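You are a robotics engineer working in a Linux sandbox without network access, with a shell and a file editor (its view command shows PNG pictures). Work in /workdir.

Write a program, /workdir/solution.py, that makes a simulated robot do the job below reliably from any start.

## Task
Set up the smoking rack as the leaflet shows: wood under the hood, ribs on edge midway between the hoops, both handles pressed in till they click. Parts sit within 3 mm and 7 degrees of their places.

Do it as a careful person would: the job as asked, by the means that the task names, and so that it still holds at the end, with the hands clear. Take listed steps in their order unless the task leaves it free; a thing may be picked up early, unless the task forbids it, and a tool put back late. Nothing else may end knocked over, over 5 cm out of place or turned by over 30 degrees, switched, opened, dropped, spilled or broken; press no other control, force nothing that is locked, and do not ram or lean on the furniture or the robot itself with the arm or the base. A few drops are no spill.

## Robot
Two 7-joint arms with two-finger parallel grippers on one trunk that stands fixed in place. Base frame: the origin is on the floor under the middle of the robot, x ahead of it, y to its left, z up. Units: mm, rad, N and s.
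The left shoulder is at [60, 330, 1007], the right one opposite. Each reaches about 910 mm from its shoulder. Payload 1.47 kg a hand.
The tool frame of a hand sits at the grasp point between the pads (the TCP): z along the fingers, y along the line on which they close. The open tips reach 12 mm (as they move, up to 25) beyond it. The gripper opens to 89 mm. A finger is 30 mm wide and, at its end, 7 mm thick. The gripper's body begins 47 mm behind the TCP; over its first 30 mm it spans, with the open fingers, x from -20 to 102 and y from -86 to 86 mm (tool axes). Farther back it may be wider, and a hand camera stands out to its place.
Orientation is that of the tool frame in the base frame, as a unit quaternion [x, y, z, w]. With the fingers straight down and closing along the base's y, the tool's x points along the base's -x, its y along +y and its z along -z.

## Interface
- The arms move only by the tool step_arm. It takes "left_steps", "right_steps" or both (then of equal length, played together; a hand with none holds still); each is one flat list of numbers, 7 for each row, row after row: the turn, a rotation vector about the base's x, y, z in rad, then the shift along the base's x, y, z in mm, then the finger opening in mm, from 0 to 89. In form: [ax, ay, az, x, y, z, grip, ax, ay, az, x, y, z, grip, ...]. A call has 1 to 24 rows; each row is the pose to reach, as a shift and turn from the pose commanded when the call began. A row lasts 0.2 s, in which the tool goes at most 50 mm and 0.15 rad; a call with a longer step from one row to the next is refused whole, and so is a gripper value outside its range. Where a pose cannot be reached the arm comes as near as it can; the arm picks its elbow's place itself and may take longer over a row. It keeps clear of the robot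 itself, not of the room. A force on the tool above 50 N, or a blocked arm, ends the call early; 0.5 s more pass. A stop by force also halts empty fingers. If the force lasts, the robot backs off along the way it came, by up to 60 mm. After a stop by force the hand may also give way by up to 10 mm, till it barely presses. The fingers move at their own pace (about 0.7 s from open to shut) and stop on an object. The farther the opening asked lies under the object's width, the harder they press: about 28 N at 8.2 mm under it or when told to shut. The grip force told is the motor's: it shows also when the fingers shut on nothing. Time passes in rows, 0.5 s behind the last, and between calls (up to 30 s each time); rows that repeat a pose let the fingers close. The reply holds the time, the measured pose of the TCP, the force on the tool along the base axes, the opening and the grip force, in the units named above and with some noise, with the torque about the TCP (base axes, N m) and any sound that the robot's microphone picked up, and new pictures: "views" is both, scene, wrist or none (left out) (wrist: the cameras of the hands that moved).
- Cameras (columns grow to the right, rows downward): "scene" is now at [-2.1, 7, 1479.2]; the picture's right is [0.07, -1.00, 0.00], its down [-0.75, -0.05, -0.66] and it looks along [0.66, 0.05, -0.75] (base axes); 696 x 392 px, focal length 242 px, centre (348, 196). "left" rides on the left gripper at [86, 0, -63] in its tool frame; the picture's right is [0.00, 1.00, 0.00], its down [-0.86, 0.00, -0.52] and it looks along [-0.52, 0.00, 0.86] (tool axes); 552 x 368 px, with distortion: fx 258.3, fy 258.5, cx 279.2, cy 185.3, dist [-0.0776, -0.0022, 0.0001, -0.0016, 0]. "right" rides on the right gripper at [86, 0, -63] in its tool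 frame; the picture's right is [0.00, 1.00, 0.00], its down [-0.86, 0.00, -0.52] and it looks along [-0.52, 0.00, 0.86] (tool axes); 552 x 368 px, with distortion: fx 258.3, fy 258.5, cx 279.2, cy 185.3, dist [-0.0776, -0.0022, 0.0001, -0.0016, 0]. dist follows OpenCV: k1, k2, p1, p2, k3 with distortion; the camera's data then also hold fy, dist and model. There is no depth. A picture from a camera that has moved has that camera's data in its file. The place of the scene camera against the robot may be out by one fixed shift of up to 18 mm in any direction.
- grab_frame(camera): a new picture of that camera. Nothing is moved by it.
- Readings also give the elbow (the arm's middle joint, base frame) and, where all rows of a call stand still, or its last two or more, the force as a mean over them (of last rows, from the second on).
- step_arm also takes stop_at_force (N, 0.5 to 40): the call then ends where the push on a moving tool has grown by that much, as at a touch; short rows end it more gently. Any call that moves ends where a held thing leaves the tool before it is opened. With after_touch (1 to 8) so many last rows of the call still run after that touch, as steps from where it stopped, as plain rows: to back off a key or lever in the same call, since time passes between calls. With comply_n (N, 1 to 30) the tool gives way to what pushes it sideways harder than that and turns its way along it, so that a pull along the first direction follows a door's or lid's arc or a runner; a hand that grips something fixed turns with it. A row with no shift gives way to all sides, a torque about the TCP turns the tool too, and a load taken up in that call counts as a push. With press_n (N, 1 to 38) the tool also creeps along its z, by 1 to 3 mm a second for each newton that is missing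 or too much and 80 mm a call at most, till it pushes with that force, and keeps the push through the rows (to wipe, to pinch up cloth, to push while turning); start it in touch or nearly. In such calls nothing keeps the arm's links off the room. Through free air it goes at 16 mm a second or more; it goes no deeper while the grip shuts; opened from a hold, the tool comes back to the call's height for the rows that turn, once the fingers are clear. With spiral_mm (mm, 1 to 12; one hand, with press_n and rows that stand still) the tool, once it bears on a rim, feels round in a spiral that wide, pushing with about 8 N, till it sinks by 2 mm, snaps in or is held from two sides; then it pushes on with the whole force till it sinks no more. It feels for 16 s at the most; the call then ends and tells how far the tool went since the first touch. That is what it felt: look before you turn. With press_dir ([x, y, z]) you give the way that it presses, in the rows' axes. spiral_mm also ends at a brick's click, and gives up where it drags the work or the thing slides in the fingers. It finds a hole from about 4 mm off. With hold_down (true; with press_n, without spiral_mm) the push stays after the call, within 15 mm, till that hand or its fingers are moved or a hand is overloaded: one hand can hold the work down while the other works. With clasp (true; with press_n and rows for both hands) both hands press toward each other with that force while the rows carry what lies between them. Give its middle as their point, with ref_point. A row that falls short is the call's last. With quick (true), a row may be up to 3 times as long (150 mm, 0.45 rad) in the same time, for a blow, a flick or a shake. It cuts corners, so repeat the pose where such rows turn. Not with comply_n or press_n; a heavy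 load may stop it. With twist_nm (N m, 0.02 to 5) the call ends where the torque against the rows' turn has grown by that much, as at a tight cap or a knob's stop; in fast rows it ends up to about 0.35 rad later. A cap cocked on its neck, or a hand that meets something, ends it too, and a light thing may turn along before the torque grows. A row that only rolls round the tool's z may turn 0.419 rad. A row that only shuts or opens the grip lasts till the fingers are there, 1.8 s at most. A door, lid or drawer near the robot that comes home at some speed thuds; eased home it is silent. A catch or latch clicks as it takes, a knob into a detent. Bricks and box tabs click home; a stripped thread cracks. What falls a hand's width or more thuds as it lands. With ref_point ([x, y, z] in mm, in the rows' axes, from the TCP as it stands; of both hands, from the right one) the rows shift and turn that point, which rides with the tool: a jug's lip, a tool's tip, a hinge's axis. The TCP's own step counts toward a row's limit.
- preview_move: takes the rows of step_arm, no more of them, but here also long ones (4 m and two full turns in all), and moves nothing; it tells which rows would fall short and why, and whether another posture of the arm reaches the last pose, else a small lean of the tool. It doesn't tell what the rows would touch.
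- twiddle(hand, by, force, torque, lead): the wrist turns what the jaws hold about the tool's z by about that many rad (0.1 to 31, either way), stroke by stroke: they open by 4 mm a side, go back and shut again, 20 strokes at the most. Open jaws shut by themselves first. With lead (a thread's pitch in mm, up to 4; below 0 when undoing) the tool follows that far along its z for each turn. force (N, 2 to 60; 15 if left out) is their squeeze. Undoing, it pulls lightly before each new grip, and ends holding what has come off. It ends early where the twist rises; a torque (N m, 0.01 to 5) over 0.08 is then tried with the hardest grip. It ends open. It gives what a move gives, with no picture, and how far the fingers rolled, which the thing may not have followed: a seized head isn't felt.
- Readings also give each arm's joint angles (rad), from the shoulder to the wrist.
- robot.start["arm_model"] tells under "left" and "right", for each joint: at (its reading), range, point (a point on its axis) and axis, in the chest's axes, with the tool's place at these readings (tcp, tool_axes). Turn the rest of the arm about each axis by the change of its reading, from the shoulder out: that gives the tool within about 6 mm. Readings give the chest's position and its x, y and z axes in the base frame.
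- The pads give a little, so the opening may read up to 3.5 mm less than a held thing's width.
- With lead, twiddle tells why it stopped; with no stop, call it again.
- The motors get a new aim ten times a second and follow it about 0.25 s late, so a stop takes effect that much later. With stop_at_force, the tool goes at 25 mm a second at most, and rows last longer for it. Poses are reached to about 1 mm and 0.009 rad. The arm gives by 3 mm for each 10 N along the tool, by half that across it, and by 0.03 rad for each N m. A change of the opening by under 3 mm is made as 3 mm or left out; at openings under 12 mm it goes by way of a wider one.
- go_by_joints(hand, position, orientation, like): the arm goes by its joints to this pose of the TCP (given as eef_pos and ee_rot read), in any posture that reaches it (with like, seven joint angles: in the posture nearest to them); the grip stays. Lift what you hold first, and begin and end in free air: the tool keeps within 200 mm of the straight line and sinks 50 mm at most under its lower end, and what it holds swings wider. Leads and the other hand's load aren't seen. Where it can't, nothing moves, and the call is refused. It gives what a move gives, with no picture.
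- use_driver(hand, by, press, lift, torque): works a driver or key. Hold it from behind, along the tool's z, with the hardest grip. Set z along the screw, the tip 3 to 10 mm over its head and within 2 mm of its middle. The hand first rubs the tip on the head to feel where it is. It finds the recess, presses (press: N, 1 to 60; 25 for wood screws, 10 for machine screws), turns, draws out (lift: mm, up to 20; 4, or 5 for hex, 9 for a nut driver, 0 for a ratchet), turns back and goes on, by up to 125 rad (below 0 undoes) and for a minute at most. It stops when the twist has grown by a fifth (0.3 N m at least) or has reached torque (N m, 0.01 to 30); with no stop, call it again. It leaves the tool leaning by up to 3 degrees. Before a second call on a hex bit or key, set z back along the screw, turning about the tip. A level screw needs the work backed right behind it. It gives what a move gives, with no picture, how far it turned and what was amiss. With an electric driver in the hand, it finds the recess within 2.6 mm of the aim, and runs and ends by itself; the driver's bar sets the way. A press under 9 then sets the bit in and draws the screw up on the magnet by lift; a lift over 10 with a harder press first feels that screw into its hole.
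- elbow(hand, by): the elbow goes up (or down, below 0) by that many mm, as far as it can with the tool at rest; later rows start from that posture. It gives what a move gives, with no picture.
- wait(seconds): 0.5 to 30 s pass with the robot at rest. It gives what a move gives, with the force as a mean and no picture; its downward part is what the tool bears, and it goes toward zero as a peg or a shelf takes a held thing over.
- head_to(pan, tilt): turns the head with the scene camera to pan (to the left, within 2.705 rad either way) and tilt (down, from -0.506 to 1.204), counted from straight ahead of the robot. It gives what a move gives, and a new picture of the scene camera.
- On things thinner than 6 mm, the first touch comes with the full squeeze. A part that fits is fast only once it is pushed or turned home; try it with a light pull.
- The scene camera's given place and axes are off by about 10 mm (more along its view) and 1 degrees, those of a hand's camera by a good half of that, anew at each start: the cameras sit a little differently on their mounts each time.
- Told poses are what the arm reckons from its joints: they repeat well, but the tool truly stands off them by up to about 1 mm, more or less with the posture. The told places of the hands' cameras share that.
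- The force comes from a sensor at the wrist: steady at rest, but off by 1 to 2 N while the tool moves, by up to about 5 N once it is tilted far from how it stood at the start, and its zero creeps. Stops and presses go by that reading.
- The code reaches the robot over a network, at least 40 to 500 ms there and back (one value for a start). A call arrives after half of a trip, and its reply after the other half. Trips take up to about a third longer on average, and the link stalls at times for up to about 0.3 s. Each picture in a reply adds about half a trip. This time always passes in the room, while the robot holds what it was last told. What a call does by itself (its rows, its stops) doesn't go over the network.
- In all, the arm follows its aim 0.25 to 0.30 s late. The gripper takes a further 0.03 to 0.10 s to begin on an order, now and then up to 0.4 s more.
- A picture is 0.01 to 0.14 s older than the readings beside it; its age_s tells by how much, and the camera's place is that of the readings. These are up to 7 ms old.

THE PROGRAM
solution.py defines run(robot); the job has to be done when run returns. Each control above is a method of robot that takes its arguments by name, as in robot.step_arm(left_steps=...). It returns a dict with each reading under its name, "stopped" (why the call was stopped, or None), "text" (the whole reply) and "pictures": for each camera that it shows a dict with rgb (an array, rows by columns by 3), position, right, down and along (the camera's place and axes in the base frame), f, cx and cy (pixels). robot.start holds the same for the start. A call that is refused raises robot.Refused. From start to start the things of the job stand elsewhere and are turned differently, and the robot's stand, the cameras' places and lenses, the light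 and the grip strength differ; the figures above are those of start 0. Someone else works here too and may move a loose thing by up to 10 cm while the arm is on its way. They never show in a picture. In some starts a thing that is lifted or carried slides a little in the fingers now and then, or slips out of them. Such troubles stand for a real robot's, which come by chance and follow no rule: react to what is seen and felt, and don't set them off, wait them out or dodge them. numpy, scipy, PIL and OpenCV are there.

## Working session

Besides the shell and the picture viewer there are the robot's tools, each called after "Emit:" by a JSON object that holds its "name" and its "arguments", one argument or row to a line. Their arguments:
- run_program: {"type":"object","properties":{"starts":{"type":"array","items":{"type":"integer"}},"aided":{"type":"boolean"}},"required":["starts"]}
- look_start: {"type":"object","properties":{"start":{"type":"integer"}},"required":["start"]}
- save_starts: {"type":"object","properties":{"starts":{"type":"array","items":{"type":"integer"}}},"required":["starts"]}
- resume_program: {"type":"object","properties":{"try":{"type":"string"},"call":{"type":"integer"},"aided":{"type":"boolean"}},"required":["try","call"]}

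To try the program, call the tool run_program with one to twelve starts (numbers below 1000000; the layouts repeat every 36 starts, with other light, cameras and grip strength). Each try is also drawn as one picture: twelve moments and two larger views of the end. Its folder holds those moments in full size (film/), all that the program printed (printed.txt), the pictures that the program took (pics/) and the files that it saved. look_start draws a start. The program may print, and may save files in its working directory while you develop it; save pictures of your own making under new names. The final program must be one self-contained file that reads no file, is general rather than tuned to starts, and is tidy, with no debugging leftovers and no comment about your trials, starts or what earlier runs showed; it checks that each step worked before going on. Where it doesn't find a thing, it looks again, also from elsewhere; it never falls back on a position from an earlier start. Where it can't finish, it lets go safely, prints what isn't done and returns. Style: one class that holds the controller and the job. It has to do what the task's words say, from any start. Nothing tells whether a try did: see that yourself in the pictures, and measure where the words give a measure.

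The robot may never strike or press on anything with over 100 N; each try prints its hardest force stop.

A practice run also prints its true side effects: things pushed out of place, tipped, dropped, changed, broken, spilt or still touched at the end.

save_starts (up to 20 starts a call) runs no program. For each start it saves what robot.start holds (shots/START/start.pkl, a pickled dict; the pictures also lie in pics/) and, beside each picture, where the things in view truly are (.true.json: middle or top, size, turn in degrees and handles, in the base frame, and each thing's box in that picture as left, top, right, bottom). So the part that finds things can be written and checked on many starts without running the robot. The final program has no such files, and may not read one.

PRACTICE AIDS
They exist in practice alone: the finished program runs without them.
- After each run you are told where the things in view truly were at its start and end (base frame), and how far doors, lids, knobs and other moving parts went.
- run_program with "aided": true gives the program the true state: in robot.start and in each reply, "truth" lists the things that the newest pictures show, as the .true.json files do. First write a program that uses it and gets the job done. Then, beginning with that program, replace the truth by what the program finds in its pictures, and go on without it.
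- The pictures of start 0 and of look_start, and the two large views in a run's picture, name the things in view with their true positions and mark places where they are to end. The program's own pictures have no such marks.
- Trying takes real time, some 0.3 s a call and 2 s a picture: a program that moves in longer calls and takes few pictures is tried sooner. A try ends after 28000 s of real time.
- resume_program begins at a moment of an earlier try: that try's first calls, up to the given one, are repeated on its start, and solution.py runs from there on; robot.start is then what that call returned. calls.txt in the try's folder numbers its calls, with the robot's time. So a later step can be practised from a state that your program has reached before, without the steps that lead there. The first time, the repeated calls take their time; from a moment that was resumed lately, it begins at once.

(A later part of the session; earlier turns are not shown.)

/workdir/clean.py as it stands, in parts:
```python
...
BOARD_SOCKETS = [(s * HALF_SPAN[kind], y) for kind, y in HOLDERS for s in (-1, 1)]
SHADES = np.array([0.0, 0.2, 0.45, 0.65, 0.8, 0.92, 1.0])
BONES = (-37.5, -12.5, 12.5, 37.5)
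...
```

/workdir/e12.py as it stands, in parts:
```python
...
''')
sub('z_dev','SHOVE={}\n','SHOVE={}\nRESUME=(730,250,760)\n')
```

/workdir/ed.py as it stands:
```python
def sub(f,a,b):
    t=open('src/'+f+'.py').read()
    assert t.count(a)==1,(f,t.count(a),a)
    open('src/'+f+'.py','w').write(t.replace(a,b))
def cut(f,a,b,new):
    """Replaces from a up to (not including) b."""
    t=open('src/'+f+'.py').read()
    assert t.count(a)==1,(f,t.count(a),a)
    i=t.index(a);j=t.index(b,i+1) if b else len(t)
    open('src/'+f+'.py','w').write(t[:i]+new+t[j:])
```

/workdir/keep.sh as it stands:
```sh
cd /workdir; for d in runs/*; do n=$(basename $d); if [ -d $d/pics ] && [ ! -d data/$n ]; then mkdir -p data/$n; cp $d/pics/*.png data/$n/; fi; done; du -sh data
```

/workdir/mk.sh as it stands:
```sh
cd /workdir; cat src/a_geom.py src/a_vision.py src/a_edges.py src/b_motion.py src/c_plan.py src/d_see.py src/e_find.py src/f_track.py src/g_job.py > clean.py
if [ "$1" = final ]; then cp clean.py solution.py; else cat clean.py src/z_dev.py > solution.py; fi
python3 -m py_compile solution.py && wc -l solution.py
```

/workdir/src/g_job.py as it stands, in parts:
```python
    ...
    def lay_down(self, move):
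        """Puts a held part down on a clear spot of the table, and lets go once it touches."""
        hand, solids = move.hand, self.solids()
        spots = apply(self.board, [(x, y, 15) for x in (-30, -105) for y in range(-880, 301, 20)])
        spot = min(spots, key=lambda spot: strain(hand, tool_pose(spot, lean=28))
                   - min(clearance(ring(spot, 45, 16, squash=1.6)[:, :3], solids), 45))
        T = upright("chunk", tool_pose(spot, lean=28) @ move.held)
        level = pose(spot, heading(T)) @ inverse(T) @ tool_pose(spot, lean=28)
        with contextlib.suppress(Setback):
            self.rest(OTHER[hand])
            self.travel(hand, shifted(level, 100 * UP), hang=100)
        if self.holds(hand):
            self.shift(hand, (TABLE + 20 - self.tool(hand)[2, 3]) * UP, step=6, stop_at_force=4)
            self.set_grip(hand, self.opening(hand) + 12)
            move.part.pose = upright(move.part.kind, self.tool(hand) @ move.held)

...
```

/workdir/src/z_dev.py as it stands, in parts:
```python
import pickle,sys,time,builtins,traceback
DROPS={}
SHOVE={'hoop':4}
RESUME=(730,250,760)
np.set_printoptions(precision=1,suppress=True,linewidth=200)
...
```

View /workdir/m1.png

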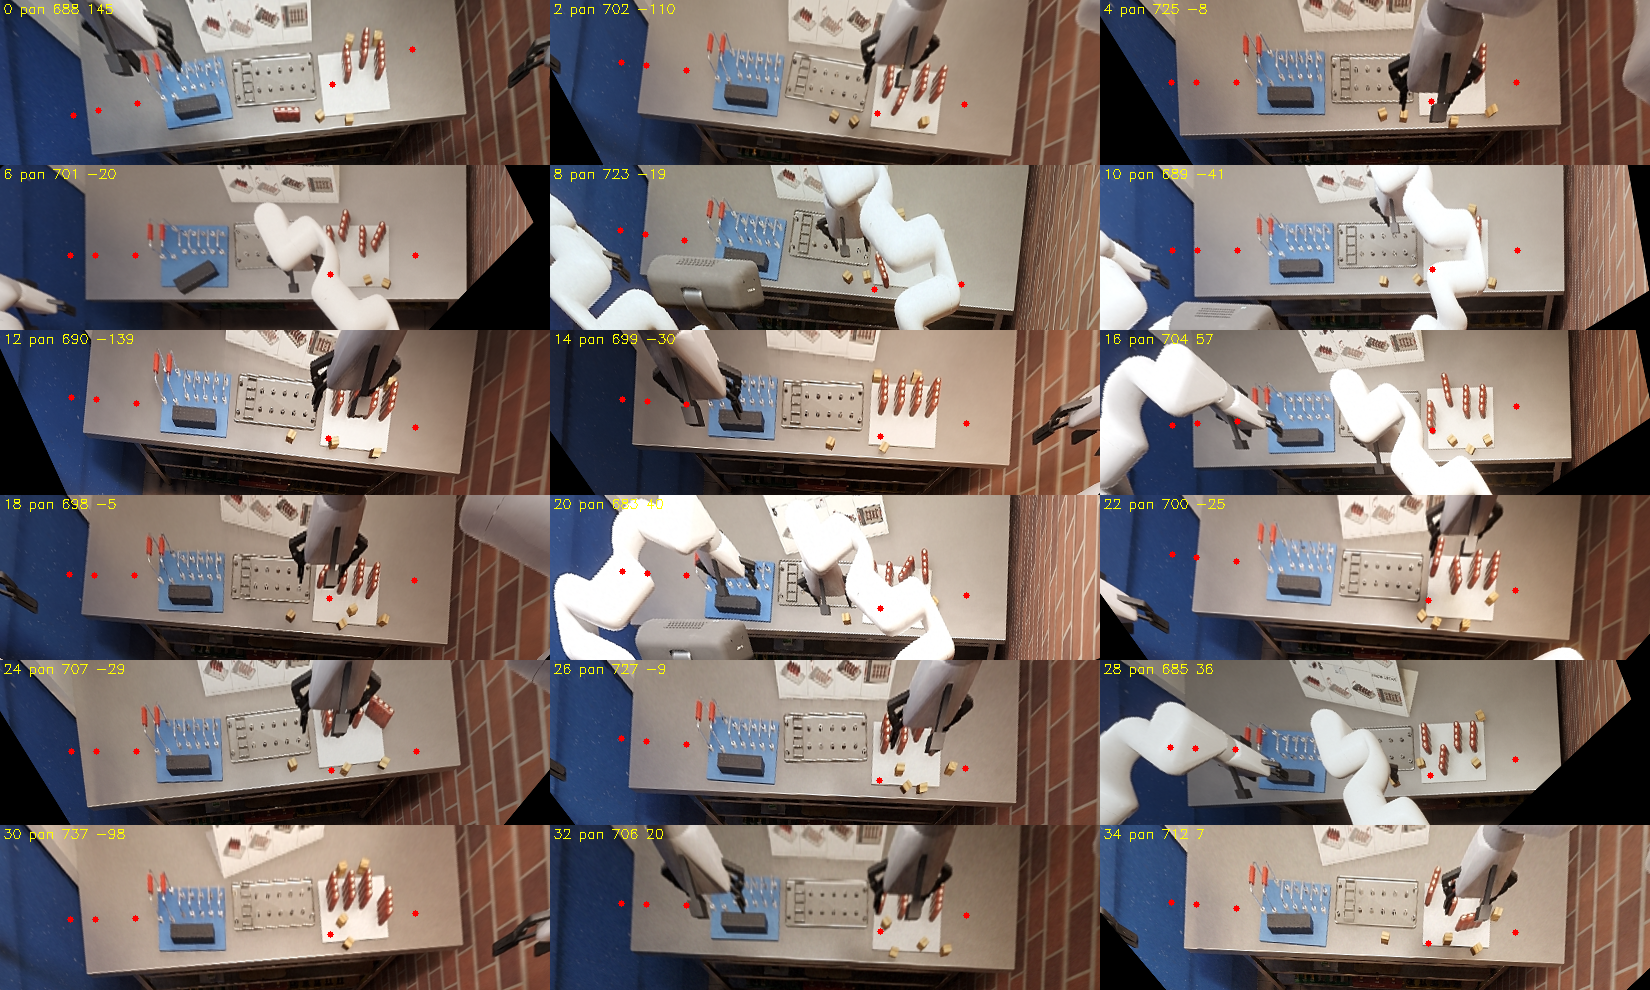

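```bash
cd /workdir && cat > e14.py <<'EOF'
from ed import *
sub('g_job','[(x, y, 15) for x in (-30, -105) for y in range(-880, 301, 20)]','[(x, y, 15) for x, y in BESIDE_BOARD]')
sub('a_geom','SHADES = ','BESIDE_BOARD = [(-90, 260), (50, 260)] + [(0, y) for y in range(-900, -500, 50)]\nSHADES = ')
EOF
python3 e14.py; sh mk.sh; sed -n '/def lay_down/,/def latch/p;/def set_aside/,/def withdraw/p' src/g_job.py
```

```text
2065 solution.py
    def lay_down(self, move):
        """Puts a held part down on a clear spot of the table, and lets go once it touches."""
        hand, solids = move.hand, self.solids()
        spots = apply(self.board, [(x, y, 15) for x, y in BESIDE_BOARD])
        spot = min(spots, key=lambda spot: strain(hand, tool_pose(spot, lean=28))
                   - min(clearance(ring(spot, 45, 16, squash=1.6)[:, :3], solids), 45))
        T = upright("chunk", tool_pose(spot, lean=28) @ move.held)
        level = pose(spot, heading(T)) @ inverse(T) @ tool_pose(spot, lean=28)
        with contextlib.suppress(Setback):
            self.rest(OTHER[hand])
            self.travel(hand, shifted(level, 100 * UP), hang=100)
        if self.holds(hand):
            self.shift(hand, (TABLE + 20 - self.tool(hand)[2, 3]) * UP, step=6, stop_at_force=4)
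            self.set_grip(hand, self.opening(hand) + 12)
            move.part.pose = upright(move.part.kind, self.tool(hand) @ move.held)

    def carry(self, move):
        """Makes a move. A part that doesn't get to its place is put down on the table."""
        self.take_hold(move)
        try:
            self.deliver(move)
            self.check_hold(move.hand)
        except (Setback, self.robot.Refused):
            if self.holds(move.hand):
                self.lay_down(move)
            move.part.last = self.tool(move.hand)[:3, 3]
            raise
        self.set_grip(move.hand, release(move.grasp))
        move.part.pose = self.pan @ move.goal
        self.shift(move.hand, 45 * (move.part.pose @ move.grasp.beam)[:3, 2])

    def latch(self, part):
    def set_aside(self, move):
        """Takes a part out of the way, after a close look, and sees where it has come to rest."""
        part = move.part
        self.inspect(part, move.hand, heading(move.source @ move.grasp.tool))
        if move := part.pose is not None and self.plan_part(part, move.place):
            with contextlib.suppress(Setback):
                self.take_hold(move)
                self.lift(move)
                self.lay_down(move)
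            self.withdraw()
            if part.pose is not None:
                self.inspect(part, move.hand, 0)
        self.search(part.kind)

    def unblock(self, parts):
        """Looks anew at parts that no hand can get at; pushes one free or clears the way to it."""
        for part in parts:
            self.inspect(part, nearer_hand(part.pose[:3, 3]), self.random.uniform(-20, 20))
        if self.lost(parts[0].kind) or self.next_move(parts[0].kind):
            return
        remedies = [(self.plan_shove, self.shove), (self.plan_clearing, self.set_aside)]
        for planner, remedy in remedies[::1 if parts[0].failures < 2 else -1]:
            if plan := next(filter(None, map(planner, parts)), None):
                return remedy(plan)

    def withdraw(self):
```

Emit:
{"name": "resume_program", "arguments": {
  "try": "037_start138",
  "call": 529,
  "aided": true
}}

```text
start 138: the program ran to its end; ended at 2295 s after 674 calls; force stops 0; side effects: none; picture: runs/043_start138/film.png
truly, at the start (base frame, mm): smoking pan middle [737.0, -98.0, 749.0], turned -86.0 degrees; hickory chunk middle [661.0, -359.0, 764.0], turned -139.0 degrees; hickory chunk middle [579.0, -385.0, 760.0], turned -122.0 degrees; hickory chunk middle [869.0, -362.0, 754.0], turned -68.0 degrees; hickory chunk middle [878.0, -446.0, 754.0], turned -108.0 degrees; smoke hood middle [606.0, 208.0, 768.0], turned 1.0 degrees; wire hoop middle [728.0, 106.0, 775.0], turned -89.0 degrees; wire hoop middle [728.0, 142.0, 775.0], turned -89.0 degrees; wire hoop middle [727.0, 178.0, 775.0], turned -89.0 degrees; wire hoop middle [726.0, 214.0, 775.0], turned -89.0 degrees; wire hoop middle [726.0, 250.0, 775.0], turned -89.0 degrees; rib portion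 middle [754.0, -316.0, 779.0], turned -84.0 degrees; rib portion middle [759.0, -378.0, 779.0], turned -86.0 degrees; rib portion middle [764.0, -440.0, 779.0], turned -88.0 degrees; rib portion middle [701.0, -514.0, 779.0], turned -87.0 degrees; carrying handle middle [725.0, 292.0, 794.0], turned -89.0 degrees
truly, at the end (base frame, mm): smoking pan middle [733.0, -98.0, 749.0], turned -87.0 degrees; smoke hood middle [728.0, 6.0, 763.0], turned 93.0 degrees; wire hoop middle [739.0, -212.0, 770.0], turned -87.0 degrees; wire hoop middle [737.0, -168.0, 770.0], turned -86.0 degrees; wire hoop middle [735.0, -124.0, 770.0], turned -87.0 degrees; wire hoop middle [730.0, -36.0, 770.0], turned -87.0 degrees; wire hoop middle [732.0, -80.0, 770.0], turned -86.0 degrees; rib portion middle [739.0, -190.0, 774.0], turned -87.0 degrees; rib portion middle [736.0, -146.0, 774.0], turned -87.0 degrees; rib portion middle [731.0, -58.0, 774.0], turned -86.0 degrees; rib portion middle [734.0, -102.0, 774.0], turned -87.0 degrees; carrying handle middle [741.0, -244.0, 789.0], turned 93.0 degrees; carrying handle middle [726.0, 48.0, 789.0], turned -87.0 degrees; rib board middle [721.0, -412.0, 745.0], turned -86.0 degrees; hoop board middle [681.0, 219.0, 752.0], turned -89.0 degrees
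```

```bash
cd /workdir && sh keep.sh; cut -c1-170 runs/043_start138/notes.txt | grep -v "refit\|still\|  feel\|press\| rib"
```

```text
2.7G	data
 claim[48] handle ['[-0.3  0.1 -0.8] y-0 t1/0', '[ 0.4  0.8 -0.3] y-1 t1/0']
 claim[48] hoop ['[-0.2 -0.8 -0.2] y0 t3/0', '[ 0.5  0.3 -1.4] y-1 t0/0', '[-0.3 -1.1 -0.5] y-1 t3/0', '[-0.1 -1.  -0.4] y0 t3/0', None]
 claim[48] hood ['[-0.3 -0.4 -0.6] y-0 t0/0']
 claim[48] chunk [None, None, None, None]
survey [ 0.5  0.3 -0. ] y-0 t0/0 [array([-5.1,  7. , -6.4,  0.3, -0.9, -0.1]), array([-1. , -0.5,  2. , -0.3, -0.4, -0.1])]
[('chunk', True, True), ('chunk', True, True), ('chunk', True, True), ('chunk', True, True), ('hood', True, True), ('hoop', True, True), ('hoop', True, True), ('hoop', Tr
 claim[57] hoop [None]
  fallen[51] hoop 0.67 3.8 1.00 [710.1 249.6 753.8] [-1.3 -2.5  0.8] y-11 t92/90 {(709, 247, 753, 90)}
 claim[57] hoop ['[-1.3 -2.5  0.8] y-11 t92/90']
  locate[60] 4 hoop 0.60 4.0 1.00 [-1.4 -2.6  1.3] y-12 t92/90  
 CLEARING[72] hoop [710.2 249.6 754.3] ('left', 'handle', array([724.6, 292.6, 793.9]))
  locate[76] 2 handle 0.58 1.8 0.95 [ 0.1  0.2 -0.2] y-0 t0/0  
 PICK[80] handle left - [  0.8 -18.3   0.1] depth 24 cost 0.0 [725.1 292.2 793.8] -> (0, 146.0)
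  LAID[100] [629.8 480.5 831.7]
   [107] SURPRISE unblock.set_aside.inspect.look handle [634. 509. 746.] tilt 86 by 48
  locate[107] 2 handle 0.08 2.0 0.00 - far  BAD
 claim[120] handle [None]
  fallen[114] handle 0.70 3.7 0.99 [633.5 510.2 744.6] [-0.4  1.2 -1.4] y-0 t87/86 {(634, 509, 746, 86)}
 claim[120] handle ['[-0.4  1.2 -1.4] y-0 t87/86']
!! hoop: no hand could get at it
  locate[124] 4 hoop 0.60 4.0 1.00 [ 0.  -3.3  1.4] y31 t92/90  
 CLEARING[136] hoop [710.1 249.5 754.4] ('left', 'handle', array([723.8, 335.8, 793.3]))
  locate[140] 2 handle 0.63 1.8 0.95 [-0.7  0.1 -0.2] y-0 t0/0  
 PICK[144] handle left - [  0.6 -18.2  -0.1] depth 24 cost 0.0 [724.3 336.1 793.8] -> (0, 146.0)
  LAID[164] [768.1 481.2 830.6]
   [171] SURPRISE unblock.set_aside.inspect.look handle [773. 452. 746.] tilt 86 by 47
  locate[171] 2 handle 0.12 2.0 0.00 [ 0.8 29.2 37.4] y5 t8/86  BAD
 claim[183] handle [None]
  fallen[177] handle 0.66 3.7 0.96 [772.8 452.6 745.2] [-0.2  0.6 -0.8] y-1 t87/86 {(773, 452, 746, 86), (634, 509, 746, 86)}
 claim[183] handle ['[-0.2  0.6 -0.8] y-1 t87/86']
!! hoop: no hand could get at it
  locate[186] 4 hoop 0.61 4.0 1.00 [-1.8 -2.7  0.6] y-1 t91/90  
 PICK[192] hoop left FALLEN [ -9.  -30.3   0. ] depth 5.2 cost 25.4 [710.2 249.4 753.6] -> (0, 62.0)
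  squeeze[200] left 6 5.9 True tip z 751.7
  inhand[212] hoop3 [-1.   0.  -2.  -1.4  0.2  0. ] err [-1.5 -0.4 -1.8] y32 t60/59 nominal [-1.2  1.2 -1.4] y33 t60/59 sc 0.43 0.63 rel [0. 0. 0.] 2s
  inhand[224] hoop3 [-0.2  0.  -1.2 -1.7  0.3  0. ] err [-1.7 -0.9 -0.8] y-89 t90/89 nominal [-1.7  0.8 -1.4] y-89 t90/89 sc 0.60 0.64 rel [0. 0. 0.] 2s
  squeeze[226] right 6 5.9 True tip z 949.4
  inhand[239] hoop3 [ 0.6  0.   0.5  1.  -0.2  0. ] err [-0.8 -1.4 -2.1] y-19 t50/49 nominal [-1.1 -1.8 -2.5] y-19 t50/49 sc 0.51 0.53 rel [0. 0. 0.] 2s
  squeeze[241] left 6 5.9 True tip z 952.0
  inhand[256] hoop2 [-0.8  0.   0.6  0.1  0.  -0. ] err [ 0.1  0.  -3. ] y0 t0/2 nominal [ 0.9 -0.  -3.6] y0 t0/2 sc 0.61 0.68 rel [-1.2 -0.  36.1] 1s
  inhand[272] hoop2 [-2.7 -0.   4.2 -0.2  0.7  0. ] err [ 0.7  0.5 -2.3] y0 t5/2 nominal [ 4.   0.5 -6.2] y0 t5/2 sc 0.47 0.68 rel [ 0.2  1.  -2.4] 1s
  locate[281] 2 hoop 0.64 1.6 1.00 [-0.2  0.7 -1.1] y0 t0/1 [-0.5  0.4 -1.2] 
  locate[422] 4 handle 0.72 3.8 0.99 [-0.2  0.6 -0.9] y-0 t87/86  
 PICK[428] handle left FALLEN [ 0.8  1.9 -0. ] depth 17 cost 14.3 [633.8 509.6 747.6] -> (0, -146.0)
  squeeze[436] left 16 15.9 True tip z 740.3
  inhand[448] handle3 [ 0.5  0.   0.   0.3 -3.1 -0. ] err [-0.4 -2.2  0.9] y40 t119/118 nominal [-0.  -2.5  1.7] y38 t119/118 sc 0.41 0.49 rel [0. 0. 0.] 5s
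  squeeze[450] right 6 5.7 True tip z 971.9
   [456] REFUSED go_by_joints ['travel', 'cross', 'cross', 'swing', 'swing'] it found no way there; nothing moved
   [458] REFUSED go_by_joints ['cross', 'cross', 'swing', 'swing', 'swing'] it found no way there; nothing moved
   [461] REFUSED go_by_joints ['cross', 'cross', 'swing', 'swing', 'swing'] it found no way there; nothing moved
  inhand[470] handle3 [-0.5 -0.   0.2 -0.2 -0.3 -0. ] err [-1.3 -1.5  0.1] y10 t150/150 nominal [-1.6 -1.4 -0.2] y10 t150/150 sc 0.50 0.56 rel [0. 0. 0.] 5s
  squeeze[472] left 6 5.7 True tip z 883.7
  inhand[484] handle3 [-0.6 -0.  -3.2  1.2  0.6 -0. ] err [-0.2 -0.5 -1.4] y25 t54/53 nominal [-0.6 -1.8  0.5] y24 t54/53 sc 0.44 0.62 rel [0. 0. 0.] 6s
  squeeze[486] right 16 15.7 True tip z 952.8
  inhand[500] handle2 [ 0.1 -0.   1.4 -0.9 -0.4  0. ] err [-0.9  1.6 -0.2] y-0 t1/1 nominal [-0.5  1.  -1.6] y-0 t0/1 sc 0.54 0.57 rel [ 0.4 -0.8 38. ] 3s
  locate[514] 2 handle 0.58 1.8 0.98 [-0.8  2.  -0. ] y-0 t0/0 [-0.1 -0.   0. ] 
  locate[522] 4 handle 0.71 3.9 0.98 [-0.2  0.6 -0.8] y-1 t86/86  
 PICK[528] handle left FALLEN [89.4 -6.3 -0. ] depth 12 cost 15.6 [772.8 452.6 747.6] -> (0, 146.0)
  squeeze[535] left 6 5.9 True tip z 740.8
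  inhand[547] handle3 [-2.5  0.  -4.2 -1.2 -1.3 -0. ] err [ 0.1 -1.2  0.5] y-4 t35/35 nominal [ 1.3  2.1 -0. ] y-5 t34/35 sc 0.33 0.60 rel [0. 0. 0.] 4s
  squeeze[549] right 16 15.9 True tip z 963.3
  inhand[565] handle2 [-0.6 -0.  -1.  -0.7 -0.8 -0. ] err [ 0.9 -0.8 -0.5] y-0 t1/2 nominal [ 1.  -0.4  0.6] y-0 t0/2 sc 0.55 0.61 rel [-1.2 -0.9 34.4] 3s
  inhand[587] handle2 [-0.7 -0.   0.5 -0.7  1.6  0. ] err [ 0.9 -1.4 -0.3] y-0 t1/0 nominal [ 2.7 -0.9 -0.7] y-0 t1/0 sc 0.42 0.58 rel [0.1 0.3 1.6] 3s
  locate[596] 2 handle 0.63 1.8 0.98 [-0.3 -1.8 -0.2] y-0 t1/0 [0.  0.2 0.8] 
  locate[617] 2 hood 0.61 1.8 1.00 [-0.3 -0.3 -0.1] y0 t0/0 [ 0.5  1.2 -0.7] 
  locate[659] 2 handle 0.62 1.8 0.98 [-0.8 -0.1 -0.2] y-0 t0/0 [-0.1 -0.2 -0.3] 
  locate[668] 2 handle 0.60 1.8 0.98 [ 0.2  1.6 -0.2] y-0 t0/0 [-0.   0.1 -0.2] 
!! The rack is set up.
END t 2295.3 calls 674 pics 152 real 2750
```

View /workdir/runs/043_start138/film.png

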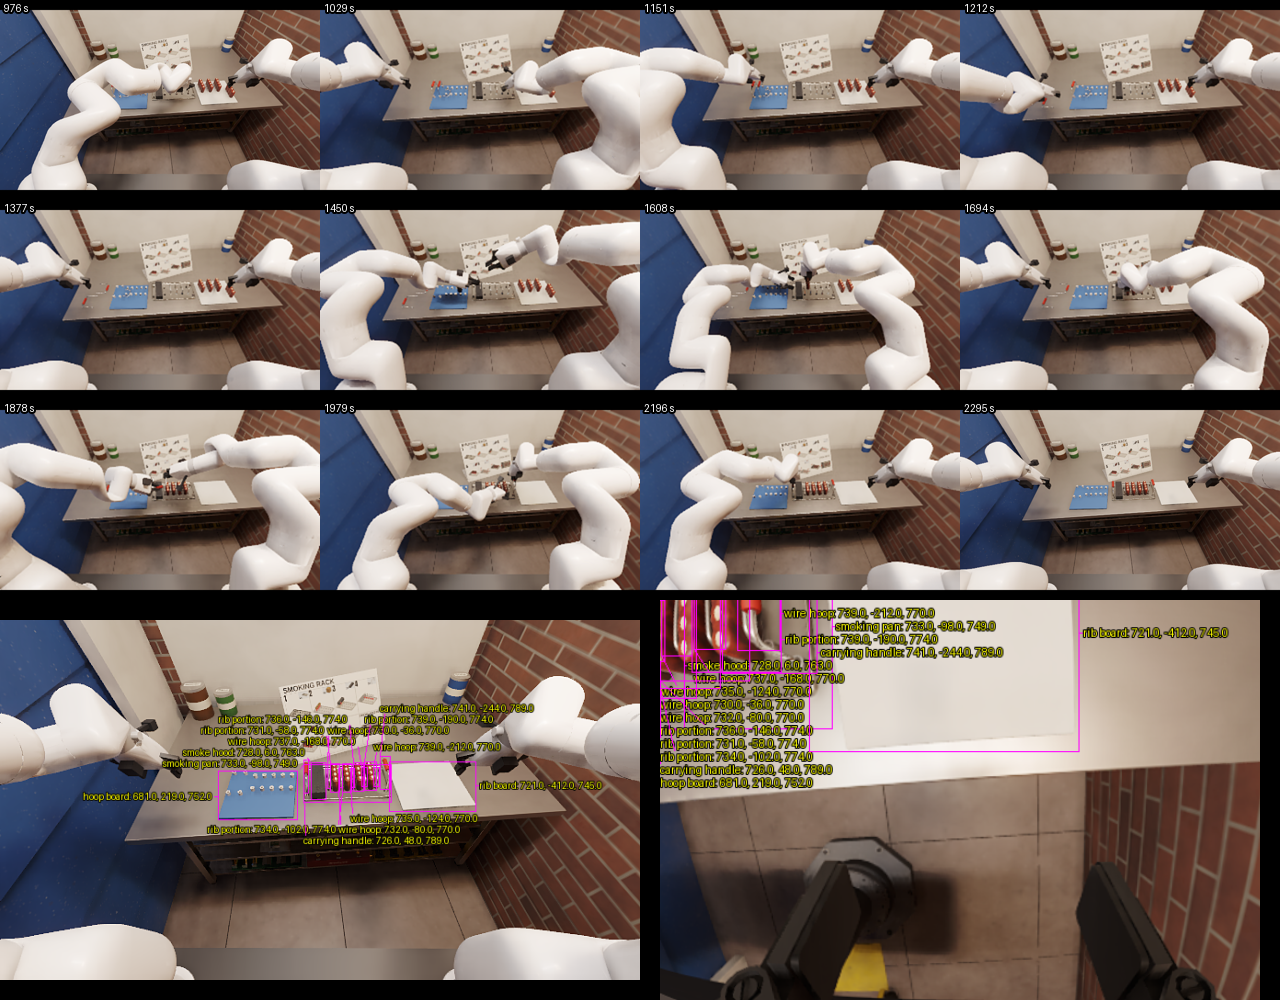

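```bash
cd /workdir && python3 - <<'EOF'
from ed import *
sub('g_job','''                return remedy(plan)
''','''                remedy(plan)
                return
''')
sub('z_dev',"SHOVE={'hoop':4}","SHOVE={}")
sub('z_dev',"RESUME=(730,250,760)","RESUME=None")
sub('z_dev',"DROPS={}","DROPS={'chunk':.2,'hood':.5,'hoop':.6,'rib':.3,'handle':.7}")
EOF
sh mk.sh; rm -rf src_v7; cp -r src src_v7
```

```text
2066 solution.py
```

Emit:
{"name": "run_program", "arguments": {
  "starts": [129,133,141],
  "aided": true
}}

```text
start 129: the program ran to its end; ended at 6203 s after 3718 calls; force stops 0; side effects: none; picture: runs/044_start129/film.png
truly, at the start (base frame, mm): smoking pan middle [705.0, 50.0, 749.0], turned -86.0 degrees; hickory chunk middle [611.0, -198.0, 764.0], turned 127.0 degrees; hickory chunk middle [534.0, -192.0, 754.0], turned -4.0 degrees; hickory chunk middle [617.0, -294.0, 764.0], turned 3.0 degrees; hickory chunk middle [549.0, -411.0, 754.0], turned -70.0 degrees; smoke hood middle [563.0, 341.0, 768.0], turned 4.0 degrees; wire hoop middle [690.0, 245.0, 775.0], turned -86.0 degrees; wire hoop middle [687.0, 281.0, 775.0], turned -86.0 degrees; wire hoop middle [685.0, 317.0, 775.0], turned -86.0 degrees; wire hoop middle [683.0, 353.0, 775.0], turned -86.0 degrees; wire hoop middle [680.0, 389.0, 775.0], turned -86.0 degrees; rib portion middle [711.0, -177.0, 779.0], turned -84.0 degrees; rib portion middle [715.0, -239.0, 779.0], turned -86.0 degrees; rib portion middle [719.0, -301.0, 779.0], turned -88.0 degrees; rib portion middle [723.0, -363.0, 779.0], turned -90.0 degrees; carrying handle middle [678.0, 431.0, 794.0], turned -86.0 degrees
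truly, at the end (base frame, mm): smoking pan middle [703.0, 66.0, 749.0], turned -89.0 degrees; smoke hood middle [702.0, 169.0, 763.0], turned -89.0 degrees; wire hoop middle [686.0, 112.0, 748.0], turned -75.0 degrees; wire hoop middle [704.0, 123.0, 773.0], turned -81.0 degrees; wire hoop middle [704.0, -4.0, 770.0], turned -89.0 degrees; wire hoop middle [705.0, -48.0, 770.0], turned -89.0 degrees; wire hoop middle [704.0, 40.0, 770.0], turned -89.0 degrees; rib portion middle [728.0, -389.0, 779.0], turned -90.0 degrees; rib portion middle [738.0, -537.0, 769.0], turned -90.0 degrees; rib portion middle [705.0, -114.0, 761.0], turned -86.0 degrees; rib portion middle [703.0, 103.0, 779.0], turned -89.0 degrees; carrying handle middle [704.0, 104.0, 768.0], turned 89.0 degrees; carrying handle middle [647.0, 516.0, 758.0], turned 102.0 degrees; hoop board middle [637.0, 357.0, 752.0], turned -86.0 degrees; rib board middle [677.0, -273.0, 745.0], turned -86.0 degrees
  return _methods._mean(a, axis=axis, dtype=dtype,
  ret = ret.dtype.type(ret / rcount)

start 133: the program ran to its end; ended at 2531 s after 1405 calls; force stops 0; side effects: none; picture: runs/044_start133/film.png
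truly, at the start (base frame, mm): smoking pan middle [692.0, -6.0, 749.0], turned -97.0 degrees; hickory chunk middle [483.0, -177.0, 754.0], turned 3.0 degrees; hickory chunk middle [534.0, -234.0, 764.0], turned 163.0 degrees; hickory chunk middle [606.0, -463.0, 759.0], turned -77.0 degrees; hickory chunk middle [549.0, -432.0, 764.0], turned 6.0 degrees; smoke hood middle [602.0, 309.0, 768.0], turned -6.0 degrees; wire hoop middle [711.0, 194.0, 775.0], turned -96.0 degrees; wire hoop middle [715.0, 230.0, 775.0], turned -96.0 degrees; wire hoop middle [718.0, 265.0, 775.0], turned -96.0 degrees; wire hoop middle [722.0, 301.0, 775.0], turned -96.0 degrees; wire hoop middle [725.0, 337.0, 775.0], turned -96.0 degrees; rib portion middle [676.0, -227.0, 779.0], turned -94.0 degrees; rib portion middle [670.0, -288.0, 779.0], turned -96.0 degrees; rib portion middle [594.0, -337.0, 779.0], turned -99.0 degrees; rib portion middle [696.0, -378.0, 779.0], turned -7.0 degrees; carrying handle middle [729.0, 379.0, 794.0], turned -96.0 degrees
truly, at the end (base frame, mm): smoking pan middle [694.0, -7.0, 749.0], turned -94.0 degrees; smoke hood middle [702.0, 96.0, 763.0], turned -94.0 degrees; wire hoop middle [693.0, -33.0, 770.0], turned -94.0 degrees; wire hoop middle [695.0, 11.0, 770.0], turned 86.0 degrees; wire hoop middle [689.0, -77.0, 770.0], turned 86.0 degrees; wire hoop middle [687.0, -121.0, 770.0], turned -94.0 degrees; wire hoop middle [699.0, 55.0, 770.0], turned -94.0 degrees; rib portion middle [698.0, 34.0, 774.0], turned -93.0 degrees; rib portion middle [695.0, -12.0, 774.0], turned -94.0 degrees; rib portion middle [688.0, -100.0, 774.0], turned -94.0 degrees; rib portion middle [691.0, -55.0, 774.0], turned -94.0 degrees; carrying handle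 middle [704.0, 139.0, 789.0], turned -94.0 degrees; carrying handle middle [685.0, -153.0, 789.0], turned -94.0 degrees; rib board middle [627.0, -315.0, 745.0], turned -96.0 degrees; hoop board middle [677.0, 312.0, 752.0], turned -96.0 degrees

start 141: the program ran to its end; ended at 2305 s after 1229 calls; force stops 0; side effects: none; picture: runs/044_start141/film.png
truly, at the start (base frame, mm): smoking pan middle [713.0, -74.0, 749.0], turned -97.0 degrees; hickory chunk middle [553.0, -93.0, 754.0], turned 22.0 degrees; hickory chunk middle [483.0, -365.0, 760.0], turned 111.0 degrees; hickory chunk middle [764.0, -288.0, 760.0], turned -71.0 degrees; hickory chunk middle [739.0, -532.0, 759.0], turned -70.0 degrees; smoke hood middle [614.0, 260.0, 768.0], turned -12.0 degrees; wire hoop middle [711.0, 134.0, 775.0], turned -102.0 degrees; wire hoop middle [718.0, 169.0, 775.0], turned -102.0 degrees; wire hoop middle [726.0, 204.0, 775.0], turned -102.0 degrees; wire hoop middle [733.0, 240.0, 775.0], turned -102.0 degrees; wire hoop middle [740.0, 275.0, 775.0], turned -102.0 degrees; rib portion middle [668.0, -287.0, 779.0], turned -93.0 degrees; rib portion middle [640.0, -350.0, 779.0], turned 62.0 degrees; rib portion middle [657.0, -410.0, 779.0], turned -97.0 degrees; rib portion middle [652.0, -472.0, 779.0], turned -99.0 degrees; carrying handle middle [749.0, 316.0, 794.0], turned -102.0 degrees
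truly, at the end (base frame, mm): smoking pan middle [707.0, -72.0, 749.0], turned -98.0 degrees; smoke hood middle [720.0, 30.0, 763.0], turned -98.0 degrees; wire hoop middle [691.0, -185.0, 770.0], turned 83.0 degrees; wire hoop middle [703.0, -98.0, 770.0], turned -98.0 degrees; wire hoop middle [714.0, -10.0, 770.0], turned 82.0 degrees; wire hoop middle [697.0, -142.0, 770.0], turned -98.0 degrees; wire hoop middle [709.0, -54.0, 770.0], turned 83.0 degrees; rib portion middle [712.0, -32.0, 774.0], turned -98.0 degrees; rib portion middle [701.0, -120.0, 774.0], turned 82.0 degrees; rib portion middle [694.0, -164.0, 774.0], turned -98.0 degrees; rib portion middle [706.0, -77.0, 774.0], turned -98.0 degrees; carrying handle middle [727.0, 72.0, 789.0], turned -98.0 degrees; carrying handle middle [687.0, -217.0, 789.0], turned -98.0 degrees; rib board middle [620.0, -376.0, 745.0], turned -95.0 degrees; hoop board middle [690.0, 255.0, 752.0], turned -102.0 degrees
```

```bash
cd /workdir && sh keep.sh; cp solution_final.py solution.py; for n in 133 141; do echo == $n; grep "DROP\|!!\|fallen\[\|LAID\|SHOVE\|CLEAR\|SHORT\|END\|thud" runs/044_start$n/notes.txt | cut -c1-150; done; echo == 129; cut -c1-170 runs/044_start129/notes.txt | grep -v "refit\|still\|  press\|chunk\|hood\|claim" | head -110
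```

```text
3.1G	data
== 133
 DROP[73] chunk [645.4 -16.1 881.7]
!! chunk: dropped
 DROP[263] hood [607.1 293.7 871.1]
!! hood: dropped
 DROP[341] hoop [696.  114.5 896. ]
!! hoop: dropped
  fallen[345] hoop 0.50 2.0 1.00 [700.  146.3 784.3] [-12.2  31.5 -22.7] y1 t157/0 set()
  fallen[353] hoop 0.45 1.9 1.00 [645.5 103.5 765. ] - far set()
  fallen[364] hoop 0.43 1.9 1.00 [ 414.7 -523.3  743.6] - far set()
!! hoop: it didn't come free
  fallen[404] hoop 0.60 3.9 1.00 [711.4  86.  786.3] [-0.3 -1.   1.3] y4 t93/90 {(711, 85, 785, 90)}
 DROP[512] hoop [699.9  83.4 888.8]
!! hoop: dropped
  fallen[516] hoop 0.76 4.0 1.00 [723.2  51.1 765.3] [-0.1 -1.2  1.3] y-0 t144/144 {(723, 50, 764, 144)}
 DROP[626] hoop [706.1 174.  885. ]
!! hoop: dropped
  fallen[630] hoop 0.58 2.8 1.00 [805.4 239.3 753.1] [0.3 0.6 3.1] y88 t91/90 {(806, 239, 750, 90)}
 DROP[728] hoop [709.8 209.9 867. ]
!! hoop: dropped
  fallen[733] hoop 0.59 1.9 1.00 [858.3 271.8 743.5] [ 0.4 -0.2 -2.5] y89 t87/90 {(805, 239, 750, 90), (858, 272, 746, 90)}
!! hoop: it isn't as it was seen
  fallen[864] hoop 0.34 3.2 1.00 [787.1 398.9 749.3] - far {(589, -26, 750, 90)}
  fallen[872] hoop 0.62 2.6 1.00 [590.9 -25.2 749.6] [-2.   0.5 -0.4] y89 t89/90 {(589, -26, 750, 90)}
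 DROP[979] rib [680.3 -93.5 909. ]
!! rib: dropped
!! rib: it isn't in its place
   [1081] shift cross thud None
 DROP[1082] rib [ 636.6 -199.4  908.6]
!! rib: dropped
 DROP[1254] handle [709.5 235.  882.8]
!! handle: dropped
  fallen[1258] handle 0.63 3.9 0.97 [702.8 202.2 764.7] [ 0.2 -0.2 -1.3] y3 t102/103 {(703, 202, 766, 103)}
!! The rack is set up.
END t 2531.0 calls 1405 pics 310 real 5001
== 141
   [148] shift cross thud None
 DROP[149] chunk [ 499.2 -314.6  881.3]
!! chunk: dropped
 DROP[304] hoop [697.  -49.7 893.2]
!! hoop: dropped
  fallen[308] hoop 0.67 3.6 1.00 [696.8 -22.4 750.8] [0.2 2.4 2.8] y-8 t91/90 {(697, -20, 748, 90)}
 DROP[544] hoop [716.7 162.7 866.9]
!! hoop: dropped
  fallen[549] hoop 0.56 2.3 1.00 [850.3 112.6 746.6] [-1.7 -0.6  3.6] y-2 t92/90 {(852, 113, 743, 90)}
 DROP[579] hoop [709.7 156.2 868.5]
!! hoop: dropped
  fallen[584] hoop 0.49 2.5 1.00 [818.1 232.5 748.4] [ 1.5  0.2 -1.6] y-8 t114/107 {(852, 113, 743, 90), (818, 231, 750, 107)}
  fallen[592] hoop 0.51 3.4 1.00 [816.7 231.9 749.8] [ 0.6  1.5 -0.2] y-8 t108/107 {(852, 113, 743, 90), (818, 231, 750, 107)}
 DROP[967] handle [713.8  95.2 919.5]
!! handle: dropped
  fallen[971] handle 0.56 2.2 0.94 [822.1   9.6 767.5] [0.4 1.7 1.5] y-14 t119/115 {(821, 11, 766, 115)}
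!! handle: it isn't as it was seen
!! handle: no hand could get at it
!! The rack is set up.
END t 2304.7 calls 1229 pics 258 real 4418
== 129
survey [-0.  -0.5  0.2] y-0 t0/0 [array([ 4.4,  3.3, -0.4,  0.3, -0.2,  0.1]), array([-1. , -1.1, -0.5, -0. ,  0.3,  0.1])]
  feel[77] 0.8 [ 0.2 -0.2  2.5]
  feel[131] 0.5 [ 0.4 -0.4  1.9]
  feel[176] 0.5 [ 0.6 -1.   1.7]
  feel[216] 0.1 [ 0.7 -0.8  1. ]
   [248] shift lift None stopped in row 7 (left hand): the held thing left the tool; the commanded pose is now the measured one
  feel[291] 0.6 [ 0.1  0.5 -1.2]
  locate[305] 2 hoop 0.53 1.6 1.00 [-0.3  0.1 -0.5] y-0 t0/0  
 PICK[309] hoop left - [  3.3 -38.    0.5] depth 19 cost 1.7 [689.7 245.  774.5] -> (0, -114.0)
  ferry[320] hoop bottom 835
 DROP[324] hoop [688.4 156.  893.8]
!! hoop: dropped
  fallen[328] hoop 0.76 0.8 1.00 [721.3 -98.5 779.4] - far set()
   [337] SURPRISE bring.inspect.look_round.look hoop [701. 156. 807.] tilt 0 by 131
  locate[337] 4 hoop 0.17 4.0 1.00 - far  BAD
!! hoop: it isn't as it was seen
  fallen[346] hoop 0.41 2.0 1.00 [ 902.  -118.3  778.4] - far set()
  fallen[355] hoop 0.46 1.8 1.00 [ 694.8 -104.9  780.4] - far set()
  fallen[366] hoop 0.42 1.8 1.00 [ 909.7 -107.5  772.2] - far set()
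  locate[376] 4 hoop 0.10 4.0 1.00 - far  BAD
!! hoop: it isn't as it was seen
  fallen[385] hoop 0.44 1.6 1.00 [ 904.6 -111.4  776. ] - far set()
  fallen[394] hoop 0.81 2.0 1.00 [ 664.9 -109.   775.1] - far set()
  locate[405] 2 hoop 0.48 1.6 1.00 [-0.6 -0.2 -1.7] y-0 t1/0  
 PICK[409] hoop left - [  3.6 -38.6   0.1] depth 19 cost 1.7 [682.4 352.8 773.3] -> (0, -114.0)
  ferry[422] hoop bottom 835
   [425] shift cross thud None
 DROP[426] hoop [693.9  85.7 893.8]
!! hoop: dropped
  fallen[430] hoop 0.59 4.0 1.00 [723.8  67.2 747.2] [-0.2  1.2 -0.8] y8 t91/90 {(724, 66, 748, 90)}
  locate[438] 4 hoop 0.69 4.0 1.00 [-0.1  1.4  0.5] y8 t91/90  
 PICK[444] hoop left FALLEN [  6.6 -51.8   0. ] depth 5.2 cost 26.0 [723.9  67.4 748.5] -> (0, -114.0)
  squeeze[452] left 6 6.0 True tip z 747.0
   [458] REFUSED go_by_joints ['travel', 'cross', 'cross', 'swing', 'swing'] it found no way there; nothing moved
  inhand[469] hoop3 [-0.  -0.  -0.3 -0.8 -0.4 -0. ] err [ 1.4 -0.   1. ] y5 t149/149 nominal [1.4 0.4 1.2] y6 t150/149 sc 0.59 0.61 rel [0. 0. 0.] 2s
  squeeze[471] right 6 5.6 True tip z 885.3
   [477] REFUSED go_by_joints ['travel', 'travel', 'cross', 'cross', 'swing'] it found no way there; nothing moved
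  inhand[486] hoop3 [ 0.3 -0.   1.   0.4 -0.2 -0. ] err [-0.2 -0.5 -1.2] y11 t36/37 nominal [-1.  -0.6 -2.1] y11 t36/37 sc 0.51 0.55 rel [0. 0. 0.] 2s
  squeeze[488] left 6 6.0 True tip z 953.1
  inhand[506] hoop2 [-0.2  0.   0.4 -0.1 -0.  -0. ] err [-0.7  0.6 -1.1] y-0 t0/1 nominal [-0.5  0.6 -1.5] y-0 t0/1 sc 0.41 0.43 rel [-0.3 -0.7 36.3] 1s
  feel[510] 6.4 [ 1.  -0.7  0.6]
  inhand[522] hoop2 [-0.7  0.   0.8 -0.3 -0.  -0. ] err [ 1.6  1.6 -2.9] y-0 t5/2 nominal [ 2.3  1.7 -3.6] y-0 t5/2 sc 0.44 0.48 rel [ 1.2  2.3 -3.4] 1s
   [531] SURPRISE bring.inspect.look hoop [701. 157. 807.] tilt 0 by 130
  locate[531] 2 hoop 0.53 1.7 1.00 [ 0.1  0.3 -0.5] y-0 t0/1 [-0.   0.1 -1. ] 
  locate[537] 2 hoop 0.51 1.6 1.00 [ 0.1 -0.1 -1.5] y-0 t0/0  
 PICK[541] hoop left - [  3.5 -28.3   0. ] depth 19 cost 0.8 [687.1 280.9 773.5] -> (0, -70.0)
  ferry[552] hoop bottom 808
 DROP[556] hoop [693.  108.4 867. ]
!! hoop: dropped
  fallen[561] hoop 0.61 3.5 1.00 [679.3  94.7 747.5] [ 0.5  1.4 -0.5] y-4 t91/90 {(680, 96, 748, 90)}
   [569] SURPRISE bring.inspect.look_round.look hoop [703. 107. 781.] tilt 5 by 43
  locate[569] 4 hoop 0.65 3.8 1.00 [ 0.4  1.5 -0.4] y-4 t94/90  
 PICK[575] hoop left FALLEN [-103.3   -3.5    0. ] depth 8 cost 23.1 [679.4  94.6 747.6] -> (0, -70.0)
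  squeeze[580] left 6 0.0 False tip z 761.2
!! hoop: the fingers didn't close on it squarely
  fallen[588] hoop 0.62 3.7 1.00 [679.3  94.4 747.2] [ 0.4  1.7 -0.8] y-4 t91/90 {(680, 96, 748, 90)}
  locate[596] 4 hoop 0.65 3.8 1.00 [ 0.4  1.6 -0.3] y-5 t92/90  
 PICK[602] hoop left FALLEN [ 86.7 -38.5 -15.4] depth 5.2 cost 25.0 [679.3  94.5 747.7] -> (0, -70.0)
  squeeze[607] left 6 5.2 True tip z 747.5
   [609] shift lift None stopped in row 5 (left hand): the held thing left the tool; the commanded pose is now the measured one
!! hoop: it didn't come free
  fallen[616] hoop 0.62 3.7 1.00 [681.6  95.  746.9] [ 0.4  1.  -1.1] y-17 t91/90 {(682, 96, 748, 90)}
  locate[624] 4 hoop 0.65 3.8 1.00 [ 0.5  1.1 -0.1] y-17 t92/90  
 PICK[630] hoop left FALLEN [78.5 -7.5  0. ] depth 8 cost 24.5 [681.6  94.9 747.9] -> (0, -70.0)
  squeeze[638] left 6 0.0 False tip z 756.9
!! hoop: the fingers didn't close on it squarely
  fallen[646] hoop 0.62 3.7 1.00 [684.3  95.6 747.3] [ 0.8  1.3 -0.7] y-17 t91/90 {(685, 97, 748, 90)}
   [654] SURPRISE bring.inspect.look_round.look hoop [705. 103. 778.] tilt 1 by 38
  locate[654] 4 hoop 0.65 3.8 1.00 [ 0.5  1.5 -0.3] y-17 t92/90  
 PICK[660] hoop left FALLEN [78.   2.2  0. ] depth 5.2 cost 24.3 [684.6  95.5 747.7] -> (0, -70.0)
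!! hoop: the fingers met something on the way in
   [671] SURPRISE bring.inspect.look_round.look hoop [704. 102. 774.] tilt 7 by 33
  locate[671] 4 hoop 0.66 3.8 1.00 [ 0.5  1.4 -0.2] y-18 t93/90  
 PICK[677] hoop right FALLEN [ 77.9 -49.3   0. ] depth 5.2 cost 24.9 [684.6  95.6 747.8] -> (0, -70.0)
!! hoop: the fingers met something on the way in
!! SKIP hoop dev: too many
  locate[689] 2 hoop 0.54 1.6 1.00 [-0.6  0.1 -1.8] y-0 t1/0  
 PICK[693] hoop left - [  3.5 -28.5   0.3] depth 19 cost 0.8 [684.4 317.  773.2] -> (0, -70.0)
  ferry[706] hoop bottom 808
  inhand[719] hoop2 [ 0.5  0.   0.1  0.  -0.1 -0. ] err [-0.  -0.  -1.4] y-0 t1/1 nominal [-0.6 -0.  -1.4] y-0 t1/1 sc 0.45 0.45 rel [ 0.7  0.  36.1] 1s
  feel[723] 9.0 [ 0.2 -0.9  1. ]
  inhand[735] hoop2 [ 1.3 -0.   0.3 -0.8 -0.2 -0. ] err [ 0.9  0.9 -1.8] y-0 t2/3 nominal [-0.4  1.2 -2.2] y-0 t1/3 sc 0.54 0.57 rel [-0.1  1.9 -2.5] 1s
  locate[744] 2 hoop 0.53 1.7 1.00 [ 0.8 -0.4 -0.5] y-0 t1/0 [ 0.7 -0.3 -0.9] 
  locate[750] 2 hoop 0.53 1.6 1.00 [ 0.1 -0.3 -1.7] y-1 t1/0  
 PICK[754] hoop left - [ -0.5 -18.2  12.7] depth 19 cost 3.0 [680.1 388.7 773.3] -> (0, -26.0)
  ferry[768] hoop bottom 810
  inhand[781] hoop2 [-0.   0.   0.1  0.4  0.   0. ] err [-0.2 -0.3 -0.9] y0 t0/1 nominal [-0.1 -0.4 -1. ] y0 t0/1 sc 0.37 0.38 rel [ 0.9 -0.3 35.8] 1s
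  LAID[791] [572.1 612.2 796.9]
!! hoop: the hand can't reach its aim
  locate[798] 2 hoop 0.52 2.0 1.00 [ 0.1 -0.  -2.6] y-0 t3/0  
 PICK[802] hoop left - [ -0.9 -16.    2.1] depth 19 cost 0.9 [576.1 615.  762.4] -> (0, -26.0)
  ferry[814] hoop bottom 866
   [818] swing swing None stopped (left hand): the held thing left the tool; the commanded pose is now the measured one
!! hoop: the arm was stopped on its way: stopped (left hand): the held thing left the tool; the commanded pose is now the measured one
   [819] cross cross None stopped (left hand): the held thing left the tool; the commanded pose is now the measured one
   [819] SHORT ['advance', 'withdraw', 'rest'] left [540. 430. 980.] [ -0. -20.  -0.] 294 [ 0.3  0.5  0.   1.6 -0.1  0.9  0.3]
  fallen[822] hoop 0.56 3.0 1.00 [703.9 203.  756. ] [ 0.1 -0.   1. ] y-1 t118/111 {(704, 203, 755, 111), (684, 97, 748, 90)}
  locate[830] 4 hoop 0.59 3.6 1.00 [ 0.3 -1.6  0.3] y-1 t110/111  
 PICK[842] hoop left FALLEN [-88.2 -10.3  -0. ] depth 8 cost 20.3 [703.6 204.6 755.3] -> (0, -26.0)
  squeeze[849] left 6 6.0 True tip z 752.7
  inhand[862] hoop3 [ 1.   0.   4.6 -0.6  5.6 -0. ] err [-0.3  0.5 -0.7] y41 t71/68 nominal [-0.9 -0.6 -3.6] y41 t66/68 sc 0.50 0.59 rel [0. 0. 0.] 2s
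  squeeze[864] right 6 6.0 True tip z 939.8
  inhand[880] hoop2 [-0.6 -0.   0.3 -1.8 -0.1 -0. ] err [-0.1 -0.3 -0.8] y-0 t2/1 nominal [ 0.4  0.4 -1.2] y-0 t0/1 sc 0.54 0.56 rel [-1.5  1.5 36.6] 1s
  feel[884] 7.8 [0.1 0.  1.2]
  inhand[902] hoop2 [-1.1 -0.   0.3 -1.9 -0.  -0. ] err [ 0.6 -0.4 -3.5] y0 t4/3 nominal [ 1.7  0.4 -3.7] y0 t4/3 sc 0.31 0.18 rel [ 0.7 -1.1 -4. ] 1s
  locate[911] 2 hoop 0.65 1.7 1.00 [ 0.9 -0.7 -0.4] y0 t2/2 [-0.1 -0.6 -0.9] 
  locate[915] 4 hoop 0.01 4.0 1.00 - far  BAD
 PICK[921] hoop left - [  1.6 -18.7   3.5] depth 19 cost 3.8 [699.8 110.2 772.3] -> (0, 18.0)
!! hoop: the fingers met something on the way in
  locate[934] 2 hoop 0.33 1.8 1.00 [3.4 6.7 1.8] y-16 t8/7  
```

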